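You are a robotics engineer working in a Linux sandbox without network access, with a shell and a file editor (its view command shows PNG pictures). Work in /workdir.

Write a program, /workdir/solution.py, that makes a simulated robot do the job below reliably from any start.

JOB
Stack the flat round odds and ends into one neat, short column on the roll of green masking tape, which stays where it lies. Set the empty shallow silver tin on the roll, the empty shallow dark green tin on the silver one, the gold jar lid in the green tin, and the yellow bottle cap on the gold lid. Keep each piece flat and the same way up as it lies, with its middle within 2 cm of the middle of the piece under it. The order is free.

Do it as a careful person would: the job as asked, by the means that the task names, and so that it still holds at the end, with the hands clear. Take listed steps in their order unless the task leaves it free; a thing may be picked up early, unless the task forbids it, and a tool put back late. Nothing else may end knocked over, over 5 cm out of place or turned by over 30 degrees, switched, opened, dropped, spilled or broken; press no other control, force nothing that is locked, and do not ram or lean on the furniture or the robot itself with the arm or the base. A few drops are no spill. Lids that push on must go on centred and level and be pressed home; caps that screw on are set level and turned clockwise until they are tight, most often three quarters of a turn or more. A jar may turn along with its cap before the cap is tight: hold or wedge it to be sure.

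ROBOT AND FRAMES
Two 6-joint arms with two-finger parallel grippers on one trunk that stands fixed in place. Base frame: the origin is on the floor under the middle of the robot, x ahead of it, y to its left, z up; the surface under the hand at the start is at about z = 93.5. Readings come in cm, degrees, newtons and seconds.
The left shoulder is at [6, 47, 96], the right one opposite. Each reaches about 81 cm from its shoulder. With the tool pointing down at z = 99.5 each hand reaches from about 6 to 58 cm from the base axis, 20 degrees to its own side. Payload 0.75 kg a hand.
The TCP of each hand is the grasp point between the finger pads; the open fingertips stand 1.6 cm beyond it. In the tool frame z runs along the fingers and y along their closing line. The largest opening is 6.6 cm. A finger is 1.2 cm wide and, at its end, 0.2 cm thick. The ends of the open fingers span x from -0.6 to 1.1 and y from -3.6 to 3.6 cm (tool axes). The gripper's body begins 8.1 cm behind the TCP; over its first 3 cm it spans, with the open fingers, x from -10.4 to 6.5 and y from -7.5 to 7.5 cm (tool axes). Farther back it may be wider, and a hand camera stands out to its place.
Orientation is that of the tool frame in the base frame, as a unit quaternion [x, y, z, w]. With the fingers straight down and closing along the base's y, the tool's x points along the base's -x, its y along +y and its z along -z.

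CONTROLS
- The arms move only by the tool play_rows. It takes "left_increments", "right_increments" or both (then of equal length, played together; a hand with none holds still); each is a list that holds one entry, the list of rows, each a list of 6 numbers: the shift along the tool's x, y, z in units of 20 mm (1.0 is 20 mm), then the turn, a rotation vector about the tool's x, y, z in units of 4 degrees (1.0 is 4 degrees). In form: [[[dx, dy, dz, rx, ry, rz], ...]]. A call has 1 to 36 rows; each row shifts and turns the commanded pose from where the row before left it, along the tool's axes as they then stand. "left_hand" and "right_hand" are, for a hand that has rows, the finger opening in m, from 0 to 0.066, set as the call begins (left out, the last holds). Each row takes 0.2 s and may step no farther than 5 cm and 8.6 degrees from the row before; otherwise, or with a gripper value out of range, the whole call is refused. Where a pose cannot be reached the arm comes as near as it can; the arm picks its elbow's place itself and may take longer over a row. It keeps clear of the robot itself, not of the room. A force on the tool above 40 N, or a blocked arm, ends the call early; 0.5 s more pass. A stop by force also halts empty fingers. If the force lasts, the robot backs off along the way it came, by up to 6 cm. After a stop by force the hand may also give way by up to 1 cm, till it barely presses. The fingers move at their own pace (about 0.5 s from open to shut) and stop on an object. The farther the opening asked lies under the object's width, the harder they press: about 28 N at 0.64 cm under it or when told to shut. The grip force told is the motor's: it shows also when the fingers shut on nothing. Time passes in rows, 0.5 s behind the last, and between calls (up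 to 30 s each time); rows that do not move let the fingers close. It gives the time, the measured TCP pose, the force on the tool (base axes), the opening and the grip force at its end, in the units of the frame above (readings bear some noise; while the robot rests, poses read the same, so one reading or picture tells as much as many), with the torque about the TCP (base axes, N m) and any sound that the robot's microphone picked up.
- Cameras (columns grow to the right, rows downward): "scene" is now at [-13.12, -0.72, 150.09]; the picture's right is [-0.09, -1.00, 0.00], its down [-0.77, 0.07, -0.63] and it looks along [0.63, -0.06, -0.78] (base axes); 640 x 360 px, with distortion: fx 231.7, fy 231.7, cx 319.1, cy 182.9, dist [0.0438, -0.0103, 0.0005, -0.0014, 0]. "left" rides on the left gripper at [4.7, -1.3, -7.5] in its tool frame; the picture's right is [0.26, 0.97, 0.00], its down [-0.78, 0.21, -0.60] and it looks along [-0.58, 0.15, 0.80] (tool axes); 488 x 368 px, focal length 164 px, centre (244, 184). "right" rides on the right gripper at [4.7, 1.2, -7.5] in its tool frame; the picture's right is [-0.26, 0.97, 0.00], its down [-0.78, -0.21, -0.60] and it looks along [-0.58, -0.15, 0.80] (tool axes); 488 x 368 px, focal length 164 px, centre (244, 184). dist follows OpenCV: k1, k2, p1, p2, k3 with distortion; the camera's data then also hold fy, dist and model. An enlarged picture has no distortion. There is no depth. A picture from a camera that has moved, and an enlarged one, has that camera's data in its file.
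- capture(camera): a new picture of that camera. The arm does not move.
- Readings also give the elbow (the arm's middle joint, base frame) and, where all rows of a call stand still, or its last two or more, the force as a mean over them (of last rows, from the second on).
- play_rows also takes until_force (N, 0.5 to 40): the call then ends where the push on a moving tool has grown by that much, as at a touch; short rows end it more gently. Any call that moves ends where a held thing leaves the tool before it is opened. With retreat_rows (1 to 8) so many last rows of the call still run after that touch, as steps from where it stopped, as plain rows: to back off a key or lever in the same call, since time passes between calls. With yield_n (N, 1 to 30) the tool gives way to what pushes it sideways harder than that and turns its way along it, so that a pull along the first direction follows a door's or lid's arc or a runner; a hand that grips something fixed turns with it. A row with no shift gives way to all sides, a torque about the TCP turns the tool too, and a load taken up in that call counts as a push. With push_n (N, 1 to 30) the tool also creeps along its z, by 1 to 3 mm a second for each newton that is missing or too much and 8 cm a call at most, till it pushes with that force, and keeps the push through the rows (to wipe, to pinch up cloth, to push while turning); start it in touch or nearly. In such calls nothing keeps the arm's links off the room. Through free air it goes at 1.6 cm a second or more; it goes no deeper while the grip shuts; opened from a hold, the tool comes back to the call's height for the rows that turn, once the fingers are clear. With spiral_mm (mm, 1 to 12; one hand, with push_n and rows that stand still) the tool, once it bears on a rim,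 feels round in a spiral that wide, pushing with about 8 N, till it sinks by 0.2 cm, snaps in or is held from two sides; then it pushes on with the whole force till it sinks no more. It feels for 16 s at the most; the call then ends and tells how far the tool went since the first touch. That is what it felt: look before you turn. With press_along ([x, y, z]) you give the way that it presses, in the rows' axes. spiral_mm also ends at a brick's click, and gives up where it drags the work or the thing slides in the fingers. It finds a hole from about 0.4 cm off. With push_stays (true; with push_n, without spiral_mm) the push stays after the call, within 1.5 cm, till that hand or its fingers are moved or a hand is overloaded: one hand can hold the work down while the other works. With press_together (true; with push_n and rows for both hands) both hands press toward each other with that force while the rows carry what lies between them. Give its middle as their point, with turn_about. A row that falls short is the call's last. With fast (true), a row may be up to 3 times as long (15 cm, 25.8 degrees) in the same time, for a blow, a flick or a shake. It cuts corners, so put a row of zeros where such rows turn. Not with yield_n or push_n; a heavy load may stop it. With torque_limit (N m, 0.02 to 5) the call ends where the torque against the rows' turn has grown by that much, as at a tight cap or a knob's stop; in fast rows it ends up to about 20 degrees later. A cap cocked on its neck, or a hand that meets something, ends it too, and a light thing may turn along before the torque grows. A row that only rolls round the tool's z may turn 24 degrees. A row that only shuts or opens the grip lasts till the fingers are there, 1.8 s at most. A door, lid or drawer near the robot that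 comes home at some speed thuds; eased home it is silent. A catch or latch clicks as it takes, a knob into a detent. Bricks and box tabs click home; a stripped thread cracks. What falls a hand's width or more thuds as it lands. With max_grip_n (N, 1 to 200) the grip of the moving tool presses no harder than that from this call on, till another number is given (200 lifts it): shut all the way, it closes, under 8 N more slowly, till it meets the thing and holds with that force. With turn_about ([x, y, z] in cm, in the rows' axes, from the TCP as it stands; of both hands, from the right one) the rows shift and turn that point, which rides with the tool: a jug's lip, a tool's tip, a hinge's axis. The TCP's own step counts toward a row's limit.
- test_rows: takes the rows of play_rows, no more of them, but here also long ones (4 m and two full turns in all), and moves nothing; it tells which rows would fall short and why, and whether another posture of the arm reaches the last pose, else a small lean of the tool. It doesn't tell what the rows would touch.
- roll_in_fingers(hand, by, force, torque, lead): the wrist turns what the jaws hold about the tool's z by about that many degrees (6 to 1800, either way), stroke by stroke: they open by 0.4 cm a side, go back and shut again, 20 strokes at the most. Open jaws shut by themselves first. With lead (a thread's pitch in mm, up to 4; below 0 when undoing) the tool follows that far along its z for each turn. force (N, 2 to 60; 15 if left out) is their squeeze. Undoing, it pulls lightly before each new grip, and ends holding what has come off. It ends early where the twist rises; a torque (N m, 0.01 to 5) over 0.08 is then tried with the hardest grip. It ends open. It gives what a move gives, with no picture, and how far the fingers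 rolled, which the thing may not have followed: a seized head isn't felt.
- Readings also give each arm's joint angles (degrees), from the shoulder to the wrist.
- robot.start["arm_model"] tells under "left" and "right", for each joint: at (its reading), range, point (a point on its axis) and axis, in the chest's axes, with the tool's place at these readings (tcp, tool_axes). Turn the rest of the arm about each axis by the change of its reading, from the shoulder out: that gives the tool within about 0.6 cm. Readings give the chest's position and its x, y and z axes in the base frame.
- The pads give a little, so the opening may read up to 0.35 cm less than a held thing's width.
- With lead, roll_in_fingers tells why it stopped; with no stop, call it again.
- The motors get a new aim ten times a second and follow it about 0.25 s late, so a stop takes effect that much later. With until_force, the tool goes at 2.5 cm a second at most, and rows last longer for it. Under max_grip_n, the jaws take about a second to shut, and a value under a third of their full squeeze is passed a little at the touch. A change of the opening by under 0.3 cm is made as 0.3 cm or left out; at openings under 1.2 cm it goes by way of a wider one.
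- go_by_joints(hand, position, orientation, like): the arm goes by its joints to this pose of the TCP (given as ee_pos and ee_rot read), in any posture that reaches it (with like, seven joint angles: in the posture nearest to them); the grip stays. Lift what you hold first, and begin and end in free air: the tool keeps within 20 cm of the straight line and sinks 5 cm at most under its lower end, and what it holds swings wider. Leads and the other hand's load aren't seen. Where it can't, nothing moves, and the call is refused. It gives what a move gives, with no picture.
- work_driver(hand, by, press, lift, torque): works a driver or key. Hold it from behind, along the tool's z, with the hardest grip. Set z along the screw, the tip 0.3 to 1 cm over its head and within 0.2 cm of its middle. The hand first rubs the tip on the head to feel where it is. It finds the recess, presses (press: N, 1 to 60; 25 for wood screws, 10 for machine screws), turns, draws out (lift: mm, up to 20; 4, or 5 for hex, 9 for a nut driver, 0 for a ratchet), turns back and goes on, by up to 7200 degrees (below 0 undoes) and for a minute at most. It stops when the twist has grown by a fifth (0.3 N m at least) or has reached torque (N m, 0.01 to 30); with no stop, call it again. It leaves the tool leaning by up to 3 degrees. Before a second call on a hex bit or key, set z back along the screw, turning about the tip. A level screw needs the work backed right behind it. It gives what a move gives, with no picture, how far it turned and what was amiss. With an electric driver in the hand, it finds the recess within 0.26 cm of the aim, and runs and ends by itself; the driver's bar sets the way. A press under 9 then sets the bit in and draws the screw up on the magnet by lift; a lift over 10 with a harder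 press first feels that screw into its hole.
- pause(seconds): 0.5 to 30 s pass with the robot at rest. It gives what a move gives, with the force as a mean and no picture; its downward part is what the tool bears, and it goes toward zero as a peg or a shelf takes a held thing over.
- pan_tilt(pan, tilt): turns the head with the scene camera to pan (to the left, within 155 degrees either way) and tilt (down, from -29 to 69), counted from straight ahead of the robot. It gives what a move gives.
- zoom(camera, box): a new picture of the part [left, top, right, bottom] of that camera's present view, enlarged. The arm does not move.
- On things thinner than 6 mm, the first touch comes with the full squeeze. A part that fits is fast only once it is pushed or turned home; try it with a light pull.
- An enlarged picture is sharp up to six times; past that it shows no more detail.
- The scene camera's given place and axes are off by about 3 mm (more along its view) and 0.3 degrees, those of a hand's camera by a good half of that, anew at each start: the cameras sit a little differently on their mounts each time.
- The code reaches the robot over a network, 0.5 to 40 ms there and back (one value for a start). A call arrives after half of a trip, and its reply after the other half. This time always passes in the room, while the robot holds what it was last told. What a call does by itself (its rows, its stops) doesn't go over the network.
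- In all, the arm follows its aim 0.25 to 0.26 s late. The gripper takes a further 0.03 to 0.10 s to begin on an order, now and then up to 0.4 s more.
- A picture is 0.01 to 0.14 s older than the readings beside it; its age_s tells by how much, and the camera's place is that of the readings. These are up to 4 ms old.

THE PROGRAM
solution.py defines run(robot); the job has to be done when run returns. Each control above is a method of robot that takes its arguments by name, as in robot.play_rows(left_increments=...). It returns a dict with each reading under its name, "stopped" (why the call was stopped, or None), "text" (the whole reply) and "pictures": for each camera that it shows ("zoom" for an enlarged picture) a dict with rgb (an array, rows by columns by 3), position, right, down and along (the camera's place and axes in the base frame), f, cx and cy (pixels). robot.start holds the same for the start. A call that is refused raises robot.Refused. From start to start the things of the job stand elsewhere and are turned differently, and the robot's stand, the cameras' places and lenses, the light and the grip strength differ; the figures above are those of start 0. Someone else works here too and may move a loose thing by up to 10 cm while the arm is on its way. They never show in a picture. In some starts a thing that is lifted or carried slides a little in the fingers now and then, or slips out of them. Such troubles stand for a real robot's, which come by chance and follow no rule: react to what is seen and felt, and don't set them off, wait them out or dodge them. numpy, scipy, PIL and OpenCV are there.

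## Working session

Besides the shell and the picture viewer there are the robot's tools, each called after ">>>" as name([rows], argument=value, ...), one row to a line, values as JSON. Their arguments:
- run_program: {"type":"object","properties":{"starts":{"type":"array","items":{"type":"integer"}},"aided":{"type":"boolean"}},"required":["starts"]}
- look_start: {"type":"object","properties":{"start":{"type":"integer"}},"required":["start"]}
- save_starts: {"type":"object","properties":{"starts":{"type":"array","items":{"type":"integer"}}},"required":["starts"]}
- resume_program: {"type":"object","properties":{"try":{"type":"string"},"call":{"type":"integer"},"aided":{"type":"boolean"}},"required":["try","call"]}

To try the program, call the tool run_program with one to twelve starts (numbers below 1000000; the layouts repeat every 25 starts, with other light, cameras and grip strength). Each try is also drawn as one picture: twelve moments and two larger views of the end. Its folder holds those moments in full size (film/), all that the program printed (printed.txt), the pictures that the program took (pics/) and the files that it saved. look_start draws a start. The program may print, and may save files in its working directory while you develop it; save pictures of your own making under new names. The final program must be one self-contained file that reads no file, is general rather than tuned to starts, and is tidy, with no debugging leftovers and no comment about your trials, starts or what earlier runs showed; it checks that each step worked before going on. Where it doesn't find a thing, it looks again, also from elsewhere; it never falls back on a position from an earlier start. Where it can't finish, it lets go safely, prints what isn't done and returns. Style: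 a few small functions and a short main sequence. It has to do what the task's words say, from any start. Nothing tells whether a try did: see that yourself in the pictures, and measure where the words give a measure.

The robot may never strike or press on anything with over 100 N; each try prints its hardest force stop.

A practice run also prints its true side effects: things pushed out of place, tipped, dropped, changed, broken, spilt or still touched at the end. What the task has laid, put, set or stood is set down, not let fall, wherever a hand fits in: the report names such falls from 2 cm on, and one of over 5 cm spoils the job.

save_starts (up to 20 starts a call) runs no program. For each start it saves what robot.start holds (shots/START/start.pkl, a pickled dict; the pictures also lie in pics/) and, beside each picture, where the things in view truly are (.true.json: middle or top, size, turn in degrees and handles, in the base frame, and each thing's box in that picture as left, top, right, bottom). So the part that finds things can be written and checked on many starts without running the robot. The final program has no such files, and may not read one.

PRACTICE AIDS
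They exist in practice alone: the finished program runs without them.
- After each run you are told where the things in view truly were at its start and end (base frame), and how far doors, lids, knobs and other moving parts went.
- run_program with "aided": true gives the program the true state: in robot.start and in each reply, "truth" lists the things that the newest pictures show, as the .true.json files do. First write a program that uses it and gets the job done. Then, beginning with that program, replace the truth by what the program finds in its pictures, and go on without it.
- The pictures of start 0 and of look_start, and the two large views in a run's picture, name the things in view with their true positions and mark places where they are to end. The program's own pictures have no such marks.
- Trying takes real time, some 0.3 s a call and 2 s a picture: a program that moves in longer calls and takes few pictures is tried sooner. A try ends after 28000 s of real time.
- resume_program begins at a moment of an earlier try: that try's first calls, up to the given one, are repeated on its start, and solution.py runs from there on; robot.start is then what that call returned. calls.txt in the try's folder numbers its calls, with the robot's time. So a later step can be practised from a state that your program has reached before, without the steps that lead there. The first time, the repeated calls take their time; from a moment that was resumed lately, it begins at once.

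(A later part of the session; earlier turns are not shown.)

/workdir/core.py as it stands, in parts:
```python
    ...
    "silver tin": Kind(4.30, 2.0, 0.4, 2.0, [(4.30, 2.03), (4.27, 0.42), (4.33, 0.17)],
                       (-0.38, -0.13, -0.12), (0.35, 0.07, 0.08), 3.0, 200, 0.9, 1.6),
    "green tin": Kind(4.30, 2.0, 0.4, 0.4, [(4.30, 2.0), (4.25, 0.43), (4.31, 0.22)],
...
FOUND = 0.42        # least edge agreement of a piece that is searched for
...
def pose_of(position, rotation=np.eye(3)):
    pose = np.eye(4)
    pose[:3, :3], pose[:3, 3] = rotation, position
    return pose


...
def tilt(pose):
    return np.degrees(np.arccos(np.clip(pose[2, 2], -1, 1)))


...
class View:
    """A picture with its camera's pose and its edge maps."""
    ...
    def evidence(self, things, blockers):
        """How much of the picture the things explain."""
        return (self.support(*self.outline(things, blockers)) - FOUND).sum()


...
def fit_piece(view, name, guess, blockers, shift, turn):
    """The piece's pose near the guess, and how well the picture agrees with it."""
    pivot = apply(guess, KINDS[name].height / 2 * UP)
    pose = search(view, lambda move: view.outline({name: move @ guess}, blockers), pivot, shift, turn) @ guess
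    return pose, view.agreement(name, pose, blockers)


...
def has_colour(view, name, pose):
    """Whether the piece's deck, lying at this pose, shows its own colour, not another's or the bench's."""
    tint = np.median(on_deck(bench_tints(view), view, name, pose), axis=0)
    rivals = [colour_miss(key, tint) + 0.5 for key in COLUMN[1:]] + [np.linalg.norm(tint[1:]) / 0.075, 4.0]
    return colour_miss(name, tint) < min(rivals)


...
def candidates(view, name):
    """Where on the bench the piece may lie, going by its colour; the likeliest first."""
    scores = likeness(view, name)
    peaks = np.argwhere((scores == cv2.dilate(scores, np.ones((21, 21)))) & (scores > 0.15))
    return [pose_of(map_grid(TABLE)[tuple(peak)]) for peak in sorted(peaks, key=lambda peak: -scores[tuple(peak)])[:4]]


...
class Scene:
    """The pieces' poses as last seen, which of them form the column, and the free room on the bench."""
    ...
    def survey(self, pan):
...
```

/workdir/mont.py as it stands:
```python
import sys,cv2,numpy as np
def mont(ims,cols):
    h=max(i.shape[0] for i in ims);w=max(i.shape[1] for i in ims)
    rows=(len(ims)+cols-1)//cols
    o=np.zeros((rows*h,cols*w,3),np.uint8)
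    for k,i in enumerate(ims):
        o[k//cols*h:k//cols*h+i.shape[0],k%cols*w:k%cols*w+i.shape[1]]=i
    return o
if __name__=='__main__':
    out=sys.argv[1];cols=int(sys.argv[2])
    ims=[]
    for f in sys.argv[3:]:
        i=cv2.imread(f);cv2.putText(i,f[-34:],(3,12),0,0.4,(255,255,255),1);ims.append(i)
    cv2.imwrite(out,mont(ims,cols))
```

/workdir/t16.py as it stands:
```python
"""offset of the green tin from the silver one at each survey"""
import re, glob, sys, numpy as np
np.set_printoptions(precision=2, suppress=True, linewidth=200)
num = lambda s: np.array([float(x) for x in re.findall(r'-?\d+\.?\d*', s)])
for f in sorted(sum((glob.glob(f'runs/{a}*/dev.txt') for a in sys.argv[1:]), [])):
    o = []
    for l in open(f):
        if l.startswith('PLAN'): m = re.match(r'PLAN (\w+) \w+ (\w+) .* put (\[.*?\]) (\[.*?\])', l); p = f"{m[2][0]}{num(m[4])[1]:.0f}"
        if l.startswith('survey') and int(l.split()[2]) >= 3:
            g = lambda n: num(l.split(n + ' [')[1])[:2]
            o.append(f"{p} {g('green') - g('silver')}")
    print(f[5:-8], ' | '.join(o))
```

```bash
cd /workdir && python3 t16.py 015; python3 t18.py 015 013 012; cat t15.py; python3 t15.py 00 01 | grep -v RETRY | awk '{print}' | tail -60
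```

```text
015_start100 r40 [0.4 0.1] | l25 [0.39 0.14] | l25 [0.3 0.2]
015_start131 r40 [0.6  0.02] | l40 [ 0.68 -0.18] | r40 [ 0.63 -0.17]
015_start162 l40 [ 0.27 -0.89] | l10 [ 0.33 -0.91] | l15 [ 0.26 -0.91]
015_start193 l40 [0.51 0.5 ] | l10 [0.56 0.51] | l10 [0.59 0.6 ]
015_start224 r20 [0.34 0.17] | l25 [0.12 0.12] | r25 [0.06 0.03]
015_start255 l15 [ 0.11 -0.19] | l10 [ 0.13 -0.28] | l10 [ 0.   -0.19]
015_start286 r25 [0.28 0.14] | l25 [0.18 0.1 ] | r25 [-0.31  0.44]
015_start317 l10 [ 0.23 -0.07] | l10 [ 0.2  -0.11] | l10 [ 0.04 -0.32]
015_start348 l35 [0.42 0.2 ] | l10 [0.47 0.16] | l10 [0.45 0.16]
015_start379 r25 [-0.24  0.4 ] | l25 [-0.14  0.47] | r25 [-0.59  1.05]
015_start410 r40 [ 0.54 -0.02] | l25 [ 0.4 -0.1] | l25 [ 0.27 -0.3 ]
015_start441 r40 [0.18 0.31] | l25 [0.19 0.31] | l25 [0.51 1.17]
('bottle', np.False_) 21 mean [err, sank, first, last] [-0.05 -0.11 -0.   -0.1 ] std [0.09 0.07 0.1  0.09] min [-0.32 -0.24 -0.18 -0.36] max [ 0.12 -0.    0.16  0.11]
('bottle', np.True_) 3 mean [err, sank, first, last] [-0.07  0.    0.08  0.06] std [0.01 0.02 0.06 0.08] min [-0.08 -0.02  0.    0.01] max [-0.05  0.02  0.14  0.17]
('green', np.False_) 9 mean [err, sank, first, last] [-0.02 -0.04  0.68  0.63] std [0.07 0.03 0.13 0.14] min [-0.13 -0.1   0.51  0.43] max [ 0.12 -0.02  0.94  0.86]
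('green', np.True_) 15 mean [err, sank, first, last] [-0.05 -0.04  0.68  0.55] std [0.12 0.06 0.1  0.1 ] min [-0.38 -0.19  0.49  0.39] max [0.11 0.05 0.89 0.77]
('jar', np.False_) 21 mean [err, sank, first, last] [-0.03 -0.09  0.69  0.68] std [0.08 0.06 0.1  0.1 ] min [-0.23 -0.26  0.41  0.41] max [ 0.1  -0.02  0.81  0.83]
('jar', np.True_) 3 mean [err, sank, first, last] [ 0.   -0.02  0.8   0.77] std [0.05 0.02 0.02 0.02] min [-0.04 -0.05  0.79  0.74] max [0.07 0.   0.83 0.79]
('silver', np.False_) 21 mean [err, sank, first, last] [-0.04 -0.04  0.58  0.6 ] std [0.07 0.03 0.11 0.19] min [-0.21 -0.14  0.37  0.28] max [0.07 0.01 0.79 1.03]
('silver', np.True_) 3 mean [err, sank, first, last] [-0.11 -0.02  0.69  0.64] std [0.08 0.01 0.14 0.09] min [-0.17 -0.03  0.51  0.51] max [-0.   -0.01  0.86  0.71]
"""changes of the piece's place in the fingers, retries and stops"""
import re, glob, sys, numpy as np
np.set_printoptions(precision=2, suppress=True, linewidth=200)
num = lambda s: np.array([float(x) for x in re.findall(r'-?\d+\.?\d*', s)])
for f in sorted(sum((glob.glob(f'runs/{a}*/dev.txt') for a in sys.argv[1:]), [])):
    prev = None
    for l in open(f):
        if l.startswith('PLAN'): prev = None; name = l.split()[1]
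        if l.startswith(('RETRY', '  STOP', '  SOUND', 'Traceback')): print(f[5:-8], l.strip()[:150])
        if 'HELD' in l:
            m = re.search(r'inhand (\[.*?\]) (\[.*?\]) w ([\d.]+)', l); p, z = num(m[1]), num(m[2])
            if prev is not None:
                a = np.degrees(np.linalg.norm(z - prev[1]))
                if np.linalg.norm(p - prev[0]) > 0.3 or a > 6: print(f[5:-8], name, l.split()[0], p - prev[0], round(a), m[3])
            prev = p, z
007_start4 SOUND 188 ['heard: thud, thud']
007_start4 STOP 212 stopped in row 2 (left hand): the force on the tool passed its limit at 42 N (the readings are from after the stop); the commanded pose is no
009_start4 bottle look#181 [ 0.13  0.06 -0.35] 1 3.1
009_start6 bottle look#134 [ 0.07  0.16 -0.25] 2 3.1
010_start0 bottle look#218 [-0.14  0.16  0.22] 2 3.11
010_start0 bottle look#221 [ 0.18 -0.14 -0.25] 2 3.11
010_start17 silver look#23 [ 0.16 -0.09  0.54] 2 0.15
010_start7 silver look#23 [-0.03 -0.16 -0.32] 2 0.18
010_start7 silver look#25 [0.03 0.13 0.29] 2 0.18
010_start9 silver look#33 [0.12 0.02 0.38] 1 0.32
011_start2 green look#61 [ 0.1   0.18 -0.23] 1 0.36
013_start1021 silver look#28 [0.03 0.16 0.26] 1 0.18
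013_start4024 bottle look#132 [ 0.1   0.09 -0.28] 1 3.12
013_start55506 green look#66 [ 0.08  0.26 -0.23] 1 0.23
014_start1 green look#184 [ 0.   -0.23 -0.21] 2 0.29
014_start1 bottle look#273 [-0.24  0.17  0.24] 6 3.1
014_start1 bottle look#277 [ 0.28 -0.14 -0.39] 3 3.1
014_start5 silver look#62 [ 0.08 -0.34 -0.24] 2 0.33
016_start503 green look#104 [ 0.01 -0.25 -0.24] 1 0.31
016_start591 bottle look#138 [-0.02  0.07  0.03] 6 3.11
016_start596 silver look#23 [ 0.29 -0.14  1.06] 5 0.16
016_start596 bottle look#136 [-0.14 -0.01  0.33] 6 3.09
016_start596 bottle look#139 [ 0.1  -0.06 -0.3 ] 5 3.09
016_start689 silver look#23 [ 0.01 -0.15 -0.26] 2 0.2
016_start689 silver look#29 [ 0.08 -0.32 -0.25] 2 0.2
```

```bash
cd /workdir && python3 mont.py m.png 2 runs/016_start596/d021.jpg runs/016_start596/d023.jpg runs/016_start596/d025.jpg runs/016_start596/d027.jpg
```

```text
(no output)
```

View /workdir/m.png

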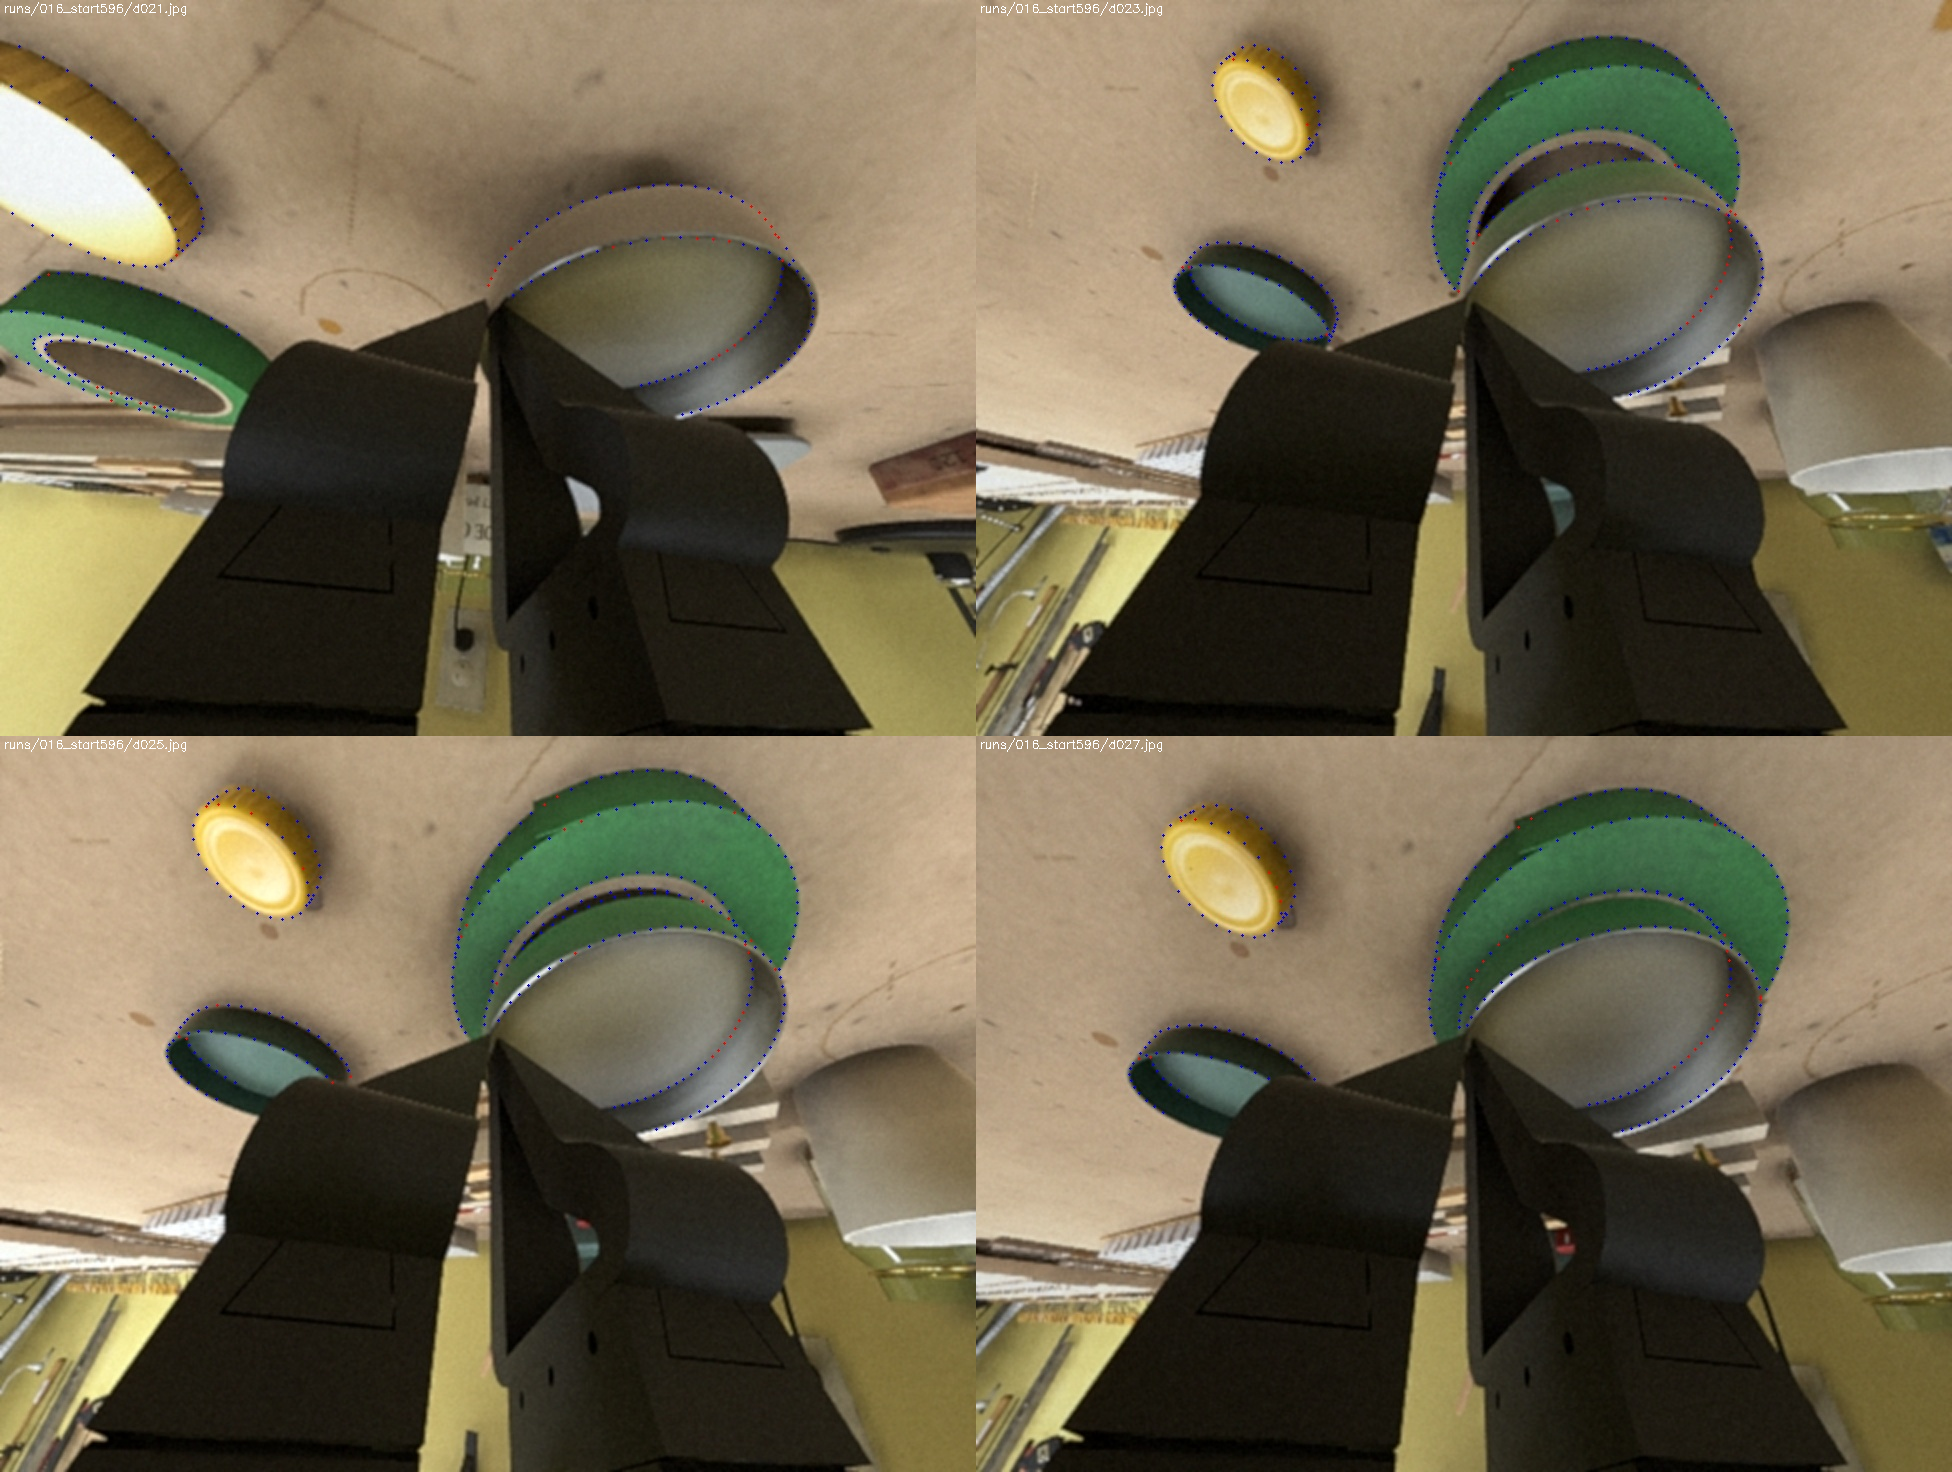

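```bash
cd /workdir && grep -E "askew (green|silver|jar|bottle) (tin|lid|cap)" runs/01[2356]*/dev.txt | cut -c1-260; grep -c "^PLAN" runs/01[2356]*/dev.txt | tr '\n' ' '; ls t*.py; cat t14.py 2>/dev/null | head -60
```

```text
runs/016_start503/dev.txt:survey#87 stacked 2 wants green tin askew green tin tape [47.11 15.08 93.5 ] t0 0.78 silver [47.15 15.25 96.  ] t1 0.57 green [38.03 -2.72 94.62] t0 0.68 lid [38.08 23.11 93.5 ] t0 0.77 cap [38.11  7.07 93.5 ] t0 0.80
runs/012_start14/dev.txt:4 runs/012_start15/dev.txt:4 runs/012_start16/dev.txt:4 runs/012_start18/dev.txt:5 runs/012_start19/dev.txt:5 runs/012_start20/dev.txt:5 runs/013_start1021/dev.txt:4 runs/013_start2022/dev.txt:4 runs/013_start3023/dev.txt:4 runs/013_start4024/dev.txt:4 runs/013_start55506/dev.txt:4 runs/013_start77708/dev.txt:4 runs/015_start100/dev.txt:4 runs/015_start131/dev.txt:4 runs/015_start162/dev.txt:4 runs/015_start193/dev.txt:4 runs/015_start224/dev.txt:4 runs/015_start255/dev.txt:4 runs/015_start286/dev.txt:4 runs/015_start317/dev.txt:4 runs/015_start348/dev.txt:4 runs/015_start379/dev.txt:4 runs/015_start410/dev.txt:4 runs/015_start441/dev.txt:4 runs/016_start503/dev.txt:6 runs/016_start516/dev.txt:4 runs/016_start534/dev.txt:5 runs/016_start565/dev.txt:5 runs/016_start566/dev.txt:5 runs/016_start591/dev.txt:4 runs/016_start596/dev.txt:4 runs/016_start627/dev.txt:4 runs/016_start658/dev.txt:4 runs/016_start689/dev.txt:4 t1.py
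t10.py
t11.py
t12.py
t13.py
t14.py
t15.py
t16.py
t17.py
t18.py
t19.py
t2.py
t3.py
t4.py
t5.py
t6.py
t7.py
t8.py
t9.py
tail.py
from t13 import *
import multiprocessing as mp
S = [s for s in pickle.load(open('seqs.pkl', 'rb')) if not (s[0].endswith('010_start3') and s[1][0]['n'] == 59)]
def look(self, things, shift, turn):
    view = self.snapshot()
    self.in_hand, agreement = fit_piece(view, self.held, self.in_hand, {}, 0.4, 6)
    if agreement < SEEN: raise Retry('x')
    carried = {self.held: self.pose() @ self.in_hand}
    view.pose = self.pose() @ self.mount
    move = search(view, lambda move: view.outline({name: move @ pose for name, pose in things.items()}, carried), self.pose()[:3, 3], shift, turn)
    error = np.linalg.inv(self.reading()) @ np.linalg.inv(move) @ self.pose()
    seen = max(view.agreement(name, move @ pose, carried) for name, pose in things.items())
    if seen > FOUND and np.linalg.norm(error[:3, 3]) < MISREAD: self.error = error
def job(P):
    cv2.setNumThreads(1)
    E = [replay(seq, off, lambda arm, th, k: look(arm, th, *P[min(k, 1)])) for d, seq, off in S]
    last = np.array([np.linalg.norm(e[-1] - [0, 0, .1]) for e in E if len(e)]); first = np.array([np.linalg.norm(e[0] - [0, 0, .1]) for e in E if len(e)])
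    bad = [(s[0][5:], s[1][0]['n'], e[-1]) for s, e in zip(S, E) if len(e) and np.linalg.norm(e[-1] - [0, 0, .1]) > 0.45]
    return f"{P} first {first.mean():.3f} {first.max():.2f} last {last.mean():.3f} {last.max():.2f} {bad}"
if __name__ == '__main__':
    Ps = [((0.7, 3.5), (0.25, 1.2)), (((0.45, 0.45, 0.22), 2.0), ((0.2, 0.2, 0.1), 1.0)), (((0.35, 0.35, 0.15), 1.5), ((0.15, 0.15, 0.07), 0.7)), (((0.6, 0.6, 0.25), 3.0), ((0.25, 0.25, 0.1), 1.2))]
    for o in mp.Pool(2).imap(job, Ps): print(o)
```

```bash
cd /workdir && cat > t20.py <<'EOF'
"""replay of read_fallen: evidence of each hypothesis"""
import pickle, sys, re, numpy as np, cv2
from core import *
np.set_printoptions(precision=2, suppress=True, linewidth=200)
import glob
class FakeHead:
    def __init__(s, recs): s.recs = list(recs)
    def turn(s, pan): pass
    def next(s): return View(s.recs.pop(0)['pic'])
    def overview(s): return s.next()
    def close_up(s, p): return s.next()
def read_fallen(self, view, name):
    others = self.others(name)
    print('  ', name, 'loose', self.things[name][:3, 3] if name in self.things else None, 'truth', [v for k, v in self.truth.items() if k in name])
    for spot in [self.things[name]] if name in self.things else candidates(view, name)[:2]:
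        close, ray = self.head.close_up(spot[:3, 3]), view.pose[:3, 3] - spot[:3, 3]
        if name in self.things:
            p, a = fit_piece(close, name, spot, others, (0.4, 0.4, 0), 0)
            print('      flat', p[:3, 3], round(a, 2), round(close.evidence({name: p}, others), 1))
        for lift in (0, 1.5, 3, 4.5, 6):
            guess = pose_of(spot[:3, 3] + lift * ray / ray[2])
            guess, _ = fit_piece(view, name, guess, others, (0.8, 0.8, 0.4), (15, 15, 0))
            pose, agreement = fit_piece(close, name, guess, others, 0.4, (6, 6, 0))
            if agreement > FOUND and has_colour(view, name, pose):
                print('     ', lift, pose[:3, 3], round(tilt(pose)), round(agreement, 2), round(close.evidence({name: pose}, others), 1))
Scene.read_fallen = read_fallen
for d in sys.argv[1:]:
    R = pickle.load(open(d + '/rec.pkl', 'rb')); print(d)
    for i, r in enumerate(R):
        if 'before' in r:
            j = i + 1
            while j < len(R) and R[j]['kind'] == 'zoom' and 'before' not in R[j]: j += 1
            if j - i < 3: continue
            sc = Scene(FakeHead(R[i:j])); sc.column, sc.handled = dict(r['before'][0]), set(r['before'][1]); sc.truth = r['truth']
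            try: sc.survey(0)
            except IndexError: print('   ran out')
EOF
python3 t20.py runs/016_start503 runs/014_start0 runs/014_start1 runs/014_start4 runs/014_start5 runs/012_start18 runs/012_start19 runs/012_start20
```

```text
runs/016_start503
   green tin loose [39.1  -2.81 93.5 ] truth []
      flat [39.16 -2.79 93.5 ] 0.59 32.3
      0 [38.69 -2.77 93.94] 1 0.65 41.9
      1.5 [38.03 -2.72 94.62] 0 0.67 45.8
      3 [37.42 -2.68 95.27] 1 0.58 29.6
runs/014_start0
   silver tin loose None truth [([44.2, 11.4, 96.3], 27)]
      1.5 [44.45 11.07 95.91] 28 0.59 29.8
      3 [43.74 10.93 96.57] 28 0.61 34.8
      4.5 [42.75 10.72 97.49] 29 0.5 15.2
      1.5 [69.42 17.6  95.9 ] 0 0.42 0.6
   jar lid loose [56.97  9.47 93.5 ] truth [([48.2, 7.9, 100.7], 0)]
      flat [57.08  9.59 93.5 ] 0.41 -0.8
      0 [57.15  9.55 93.53] 5 0.47 3.4
      1.5 [55.26  9.23 95.01] 4 0.49 4.4
      3 [53.38  8.89 96.54] 4 0.5 5.1
      4.5 [51.21  8.53 98.15] 2 0.56 13.4
      6 [ 48.71   8.04 100.17] 1 0.61 25.2
runs/014_start1
   green tin loose [37.64 -3.74 93.5 ] truth [([38.2, -3.5, 94.5], 0)]
      flat [37.66 -3.74 93.5 ] 0.66 43.6
      0 [37.42 -3.71 93.75] 0 0.67 46.2
      1.5 [37.05 -3.68 94.15] 1 0.66 43.2
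      3 [35.82 -3.56 95.47] 2 0.45 4.8
runs/014_start4
   green tin loose None truth [([35.1, -7.0, 95.6], 16)]
      0 [35.2  -7.37 94.41] 15 0.59 29.1
      1.5 [34.27 -7.21 95.45] 16 0.61 34.0
      3 [33.52 -7.03 96.32] 17 0.57 26.3
      4.5 [32.32 -6.75 97.67] 18 0.52 17.6
runs/014_start5
   silver tin loose [34.39 42.87 93.5 ] truth [([34.3, 42.6, 94.5], 0)]
      flat [34.43 42.94 93.5 ] 0.53 19.6
      0 [34.14 42.67 93.79] 1 0.52 17.6
      1.5 [33.36 41.97 94.67] 0 0.55 23.0
      3 [32.29 40.87 95.98] 2 0.43 1.5
   jar lid loose [33.05 23.18 93.5 ] truth [([33.0, 23.0, 94.2], 0)]
      flat [33.08 23.19 93.5 ] 0.69 36.9
      0 [32.79 23.07 93.85] 1 0.78 49.2
      1.5 [32.38 22.86 94.34] 1 0.77 47.9
      3 [31.51 22.4  95.38] 3 0.54 16.6
      4.5 [29.64 21.23 97.79] 6 0.48 8.7
   bottle cap loose [32.95 17.61 93.5 ] truth [([33.0, 17.5, 94.1], 180)]
      flat [33.3  17.77 93.5 ] 0.66 18.2
      0 [33.09 17.68 93.76] 1 0.68 19.8
      1.5 [32.06 17.31 94.96] 3 0.64 17.2
      3 [30.73 16.82 96.49] 1 0.59 13.9
      4.5 [29.5  16.33 97.95] 3 0.49 5.9
runs/012_start18
runs/012_start19
runs/012_start20
```

```bash
cd /workdir && sed -i 's/(0.35, 0.07, 0.08), 3.0, 200, 0.9, 1.6)/(0.35, 0.07, 0.08), 3.0, 200, 0.75, 1.6)/' core.py && sed -n 14,66p core.py && grep -h "^_LAY, _F" runs/014_start5/solution.py | sed 's/.*}, {/{/'
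```

```text
UP = np.array([0.0, 0.0, 1.0])

# deck: height of the face that closes the piece; seat: height at which the next piece rests;
# rings: (radius, height) of its visible edges; tint and spread: its colour against the bench's;
# opening, squeeze and tips: finger gap, grip force and fingertip height for taking it;
# release: by how much the fingers part to let it go.
Kind = namedtuple("Kind", "radius height deck seat rings tint spread opening squeeze tips release",
                  defaults=[None] * 4)
KINDS = {
    "tape": Kind(5.55, 2.5, 2.5, 2.5, [(5.59, 2.5), (4.16, 2.52), (3.76, 2.51), (5.58, 0.15)],
                 (-0.45, -0.60, 0.28), (0.35, 0.20, 0.14)),
    "silver tin": Kind(4.30, 2.0, 0.4, 2.0, [(4.30, 2.03), (4.27, 0.42), (4.33, 0.17)],
                       (-0.38, -0.13, -0.12), (0.35, 0.07, 0.08), 3.0, 200, 0.75, 1.6),
    "green tin": Kind(4.30, 2.0, 0.4, 0.4, [(4.30, 2.0), (4.25, 0.43), (4.31, 0.22)],
                      (-0.85, -0.43, -0.05), (0.45, 0.15, 0.14), 3.0, 200, 0.9, 1.6),
    "jar lid": Kind(2.84, 1.5, 1.5, 1.5, [(2.84, 1.52), (2.89, 0.18)],
                    (-0.48, 0.08, 0.62), (0.35, 0.10, 0.25), 6.6, 15, 0.9, 0.5),
    "bottle cap": Kind(1.52, 1.25, 1.25, None, [(1.53, 1.26), (1.54, 0.06)],
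                       (-0.05, 0.02, 1.00), (0.30, 0.14, 0.45), 5.5, 12, 0.6, 1.2),
}
COLUMN = list(KINDS)
TINS, LIDS = ("silver tin", "green tin"), ("jar lid", "bottle cap")

# One finger in tool axes, y counted outward from its face at the tip.
FINGER_EDGES = np.array([[(0.81, 0.16, 1.51), (1.53, 1.6, -1.89)],
                         [(-0.27, 0.04, 1.41), (-2.12, 0.55, -4.09)],
                         [(-0.02, 0.0, 1.58), (0.68, 0.03, 1.65)]])
FINGER_BLADE = np.array([(-0.15, 0, 1.6), (0.8, 0, 1.6), (0.8, 0.2, 1.6), (-0.15, 0.2, 1.6),
                         (1.95, 2.5, -3.9), (1.95, 0.55, -3.9), (-2.3, 0.6, -5), (-2.3, 2.8, -5)])
FINGER_ROOT = np.array([(x, y, z) for y in (0.7, 2.9) for x, z in
                        [(1.95, -3.9), (2.6, -4.7), (2.65, -5.4), (1.9, -7), (-1.9, -5.6), (-1.9, -7)]])
PINCH = np.array([0.33, 0.0, 1.3])
TIP_CORNER = np.array([0.8, 0.0, 1.6])

MAP_X, MAP_Y, MAP_STEP = (15.0, 70.0), (-65.0, 65.0), 0.2
SEEN = 0.3          # least edge agreement of a piece where it is expected
FOUND = 0.42        # least edge agreement of a piece that is searched for
HOLLOW = 0.4        # least strength of the edges inside a lid or cap that lies upside down
NEAT = 1.0          # largest offset accepted for the top piece of the column
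CENTRED = 1.6       # largest offset accepted for a piece that already bears others
MISREAD = 2.8       # the most by which a hand's reading and the head camera can disagree
SLACK = 3.5         # how far friction lets a shoulder hang below its command, degrees
CLEAR = TABLE + 13  # height at which the hand is over everything near the column
FLAT = 5.0          # largest tilt accepted, degrees
MOVES = 14          # the most attempts to move a piece

# How far a hand's true pose may have strayed since its last look: (cm along x, y and z, degrees).
AFTER_TRAVEL, AFTER_CARRY, AFTER_NUDGE = ((0.7, 0.7, 0.4), 3.5), ((0.6, 0.6, 0.25), 3.0), ((0.25, 0.25, 0.1), 1.2)


class Retry(Exception):
    """A step did not work; the scene has to be looked at again."""

{0: [('drop', 'silver', 'tape', (-2, 5.5, 3.0)), ('drop', 'lid', 'green', (0.5, 2.8, 2.6))], 1: [('off', 'silver', -1.5, -1.7, 1), ('blind', 'cap')], 4: [('drop', 'green', 'cap', (1.5, 1, 3.0)), ('drop', 'cap', 'lid', (-2.5, 1.5, 2.0))], 5: [('abort', 'silver'), ('off', 'green', -1.5, 1.8), ('abort', 'lid'), ('drop', 'cap', 'tape', (-6, 2, 6))]}
```

```bash
cd /workdir && python3 mkfault.py "{5: [('abort', 'silver'), ('off', 'green', -1.5, 1.8), ('abort', 'lid'), ('drop', 'cap', 'tape', (-6, 2, 6))], 7: [('drop','lid','tape',(-7,1,6.5))], 9: [('drop','green','tape',(-7,-5,6)), ('drop','cap','lid',(1.2,2.4,2.5))]}" && echo ok
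```

```text
ok
```

>>> run_program(starts=[5,7,9], aided=true)

```text
start 5: the program ran to its end; ended at 358 s after 279 calls; force stops 0; side effects: water bottle/cap was dropped, not set down; picture: runs/017_start5/film.png
truly, at the start (base frame, cm): tin of key leads middle [34.3, 42.6, 94.5], turned 32.0 degrees; masking tape middle [42.0, 15.0, 94.7], turned -90.0 degrees; green tin middle [30.8, -3.6, 94.5], turned 99.0 degrees; lid middle [33.0, 23.0, 94.2], turned -90.0 degrees; lid middle [33.0, 7.0, 94.1], turned -90.0 degrees; kitchen scale tare button middle [53.4, 37.5, 95.4], slid to -0.0 (shut 0.0, open 0.2); kitchen scale middle [62.0, 43.0, 94.4], turned -90.0 degrees; mixing cup middle [57.0, 26.0, 97.8], turned -90.0 degrees; sanding block middle [55.0, 63.0, 95.0], turned -10.0 degrees; polishing rag middle [36.2, 69.5, 93.8], its own corners [[25.1, 78.2, 93.8], [27.8, 58.5, 94.1], [47.3, 61.1, 93.9], [44.9, 80.5, 93.8]], 100% lying open; white keytop middle [60.0, -45.5, 95.6], turned -90.0 degrees; white keytop middle [60.0, -49.0, 95.6], turned -90.0 degrees; white keytop middle [60.0, -42.0, 95.6], turned -90.0 degrees; white keytop middle [60.0, -52.5, 95.6], turned -90.0 degrees; white keytop middle [60.0, -38.5, 95.6], turned -90.0 degrees; white keytop middle [60.0, -56.0, 95.6], turned -90.0 degrees
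truly, at the end (base frame, cm): tin of key leads middle [42.8, 14.7, 97.0], turned -10.0 degrees; masking tape middle [42.0, 15.0, 94.7], turned -90.0 degrees; green tin middle [42.6, 14.8, 99.0], turned 114.0 degrees; lid middle [42.7, 14.8, 99.1], turned -90.0 degrees; lid middle [30.0, 18.6, 94.1], turned -140.0 degrees; polishing rag middle [36.2, 69.5, 93.8], its own corners [[25.1, 78.2, 93.8], [27.8, 58.5, 94.1], [47.3, 61.1, 93.9], [44.9, 80.5, 93.8]], 100% lying open; white keytop middle [60.0, -45.5, 95.6], turned -90.0 degrees; white keytop middle [60.0, -49.0, 95.6], turned -90.0 degrees; white keytop middle [60.0, -42.0, 95.6], turned -90.0 degrees; white keytop middle [60.0, -52.5, 95.6], turned -90.0 degrees; white keytop middle [60.0, -38.5, 95.6], turned -90.0 degrees; white keytop middle [60.0, -56.0, 95.6], turned -90.0 degrees; sanding block middle [55.0, 63.0, 95.0], turned -10.0 degrees; white keytop middle [60.0, -35.0, 95.6], turned -90.0 degrees; white keytop middle [60.0, -59.5, 95.6], turned -90.0 degrees; keytop rack middle [59.7, -49.0, 95.0], turned -90.0 degrees
truly, parts that move: kitchen scale tare button slides from 0 (shut) to 2 (open) mm: -0 at the start, -0 to -0 on the way, -0 at the end; glue pot switch turns from -14 (shut) to 14 (open) degrees: -14 at the start, -14 to -14 on the way, -14 at the end
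Looking again: abort
Looking again: abort
Looking again: slipped
Looking again: the bottle cap lies upside down
Looking again: the bottle cap lies upside down
Looking again: the bottle cap lies upside down
Looking again: the bottle cap lies upside down
Looking again: the bottle cap lies upside down
Looking again: the bottle cap lies upside down
Looking again: the bottle cap lies upside down
Not done: the column is not right from the bottle cap up.

start 7: the program ran to its end; ended at 684 s after 499 calls; force stops 0; side effects: none; picture: runs/017_start7/film.png
truly, at the start (base frame, cm): tin of key leads middle [43.9, 15.5, 94.5], turned 61.0 degrees; masking tape middle [47.0, -15.0, 94.7], turned -90.0 degrees; green tin middle [37.4, -33.2, 94.5], turned 26.0 degrees; lid middle [38.0, -7.0, 94.2], turned -90.0 degrees; lid middle [38.0, -23.0, 94.1], turned -90.0 degrees; loose bare key middle [55.5, -32.3, 97.3], turned -90.0 degrees; loose bare key middle [58.8, -32.3, 97.3], turned -90.0 degrees; key cradle middle [58.8, -33.5, 95.1], turned -90.0 degrees; loose bare key middle [62.1, -32.3, 97.3], turned -90.0 degrees; glue pot switch middle [66.4, -21.7, 98.2], turned to -14.0 degrees (shut -14.0, open 14.0); kitchen scale tare button middle [58.4, 7.5, 95.4], slid to -0.0 (shut 0.0, open 0.2); mixing cup middle [62.0, -4.0, 97.8], turned -90.0 degrees; electric glue pot middle [75.7, -20.0, 99.7], turned -90.0 degrees; polishing rag middle [41.2, 39.5, 93.8], its own corners [[30.1, 48.2, 93.8], [32.8, 28.5, 94.1], [52.3, 31.1, 93.9], [49.9, 50.4, 93.8]], 100% lying open; white keytop middle [65.0, -65.0, 95.6], turned -90.0 degrees; glue pot liner middle [77.5, -20.0, 105.6], turned -90.0 degrees
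truly, at the end (base frame, cm): tin of key leads middle [47.3, -14.9, 97.0], turned 35.0 degrees; masking tape middle [47.2, -15.0, 94.7], turned -91.0 degrees; green tin middle [47.4, -15.1, 99.0], turned 38.0 degrees; lid middle [39.5, -12.9, 95.5], turned -106.0 degrees; lid middle [38.0, -23.0, 94.1], turned -90.0 degrees; polishing rag middle [41.2, 39.5, 93.8], its own corners [[30.1, 48.2, 93.8], [32.8, 28.5, 94.1], [52.3, 31.1, 93.9], [49.9, 50.4, 93.8]], 100% lying open; loose bare key middle [55.5, -32.3, 97.3], turned -90.0 degrees; loose bare key middle [58.8, -32.3, 97.3], turned -90.0 degrees; key cradle middle [58.8, -33.5, 95.1], turned -90.0 degrees; sanding block middle [60.0, 33.0, 95.0], turned -10.0 degrees; loose bare key middle [62.1, -32.3, 97.3], turned -90.0 degrees; white keytop middle [65.0, -65.0, 95.6], turned -90.0 degrees; white keytop middle [65.0, -68.5, 95.6], turned -90.0 degrees
truly, parts that move: glue pot switch turns from -14 (shut) to 14 (open) degrees: -14 at the start, -14 to -14 on the way, -14 at the end; kitchen scale tare button slides from 0 (shut) to 2 (open) mm: -0 at the start, -0 to -0 on the way, -0 at the end
Looking again: slipped
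Looking again: the jar lid is not where it was
Looking again: the jar lid is not in the fingers
Looking again: the jar lid is not where it was
Looking again: the jar lid is not where it was
Looking again: the jar lid is not where it was
Looking again: the jar lid has been moved
Looking again: the jar lid is not where it was
Looking again: something is in the way of the right hand
Looking again: the jar lid has been moved
Looking again: the jar lid has been moved
Not done: the column is not right from the jar lid up.

start 9: the program ran to its end; ended at 343 s after 248 calls; force stops 0; side effects: none; picture: runs/017_start9/film.png
truly, at the start (base frame, cm): tin of key leads middle [51.5, 21.6, 94.5], turned 25.0 degrees; masking tape middle [52.0, 0.0, 94.7], turned -90.0 degrees; green tin middle [43.0, -27.4, 94.5], turned 2.0 degrees; lid middle [43.0, 8.0, 94.2], turned -90.0 degrees; lid middle [43.0, -8.0, 94.1], turned -90.0 degrees; polishing rag middle [46.2, 54.5, 93.8], its own corners [[35.1, 63.2, 93.8], [37.8, 43.5, 94.1], [57.3, 46.1, 93.9], [54.9, 65.5, 93.8]], 100% lying open; loose bare key middle [60.5, -17.3, 97.3], turned -90.0 degrees; loose bare key middle [63.8, -17.3, 97.3], turned -90.0 degrees; key cradle middle [63.8, -18.5, 95.1], turned -90.0 degrees; loose bare key middle [67.1, -17.3, 97.3], turned -90.0 degrees; sanding block middle [65.0, 48.0, 95.0], turned -10.0 degrees; glue pot switch middle [71.4, -6.7, 98.2], turned to -14.0 degrees (shut -14.0, open 14.0); safety goggles middle [75.6, 91.0, 99.7], turned -70.0 degrees
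truly, at the end (base frame, cm): tin of key leads middle [52.0, 0.0, 97.0], turned 1.0 degrees; masking tape middle [52.0, 0.0, 94.7], turned -90.0 degrees; green tin middle [52.4, 0.2, 99.0], turned -13.0 degrees; lid middle [52.4, 0.1, 99.1], turned -80.0 degrees; lid middle [52.5, -0.3, 100.5], turned -127.0 degrees; polishing rag middle [46.2, 54.5, 93.8], its own corners [[35.1, 63.2, 93.8], [37.8, 43.5, 94.1], [57.3, 46.1, 93.9], [54.9, 65.5, 93.8]], 100% lying open; sanding block middle [65.0, 48.0, 95.0], turned -10.0 degrees; white keytop middle [70.0, -50.0, 95.6], turned -90.0 degrees; white keytop middle [70.0, -53.5, 95.6], turned -90.0 degrees; white keytop middle [70.0, -57.0, 95.6], turned -90.0 degrees
truly, parts that move: glue pot switch turns from -14 (shut) to 14 (open) degrees: -14 at the start, -14 to -14 on the way, -14 at the end; kitchen scale tare button slides from 0 (shut) to 2 (open) mm: -0 at the start, -0 to -0 on the way, -0 at the end; jacket thermometer needle turns from 0 (shut) to 270 (open) degrees: 0 at the start, 0 to 0 on the way, 0 at the end
Looking again: slipped
Looking again: slipped
The column is complete.
```

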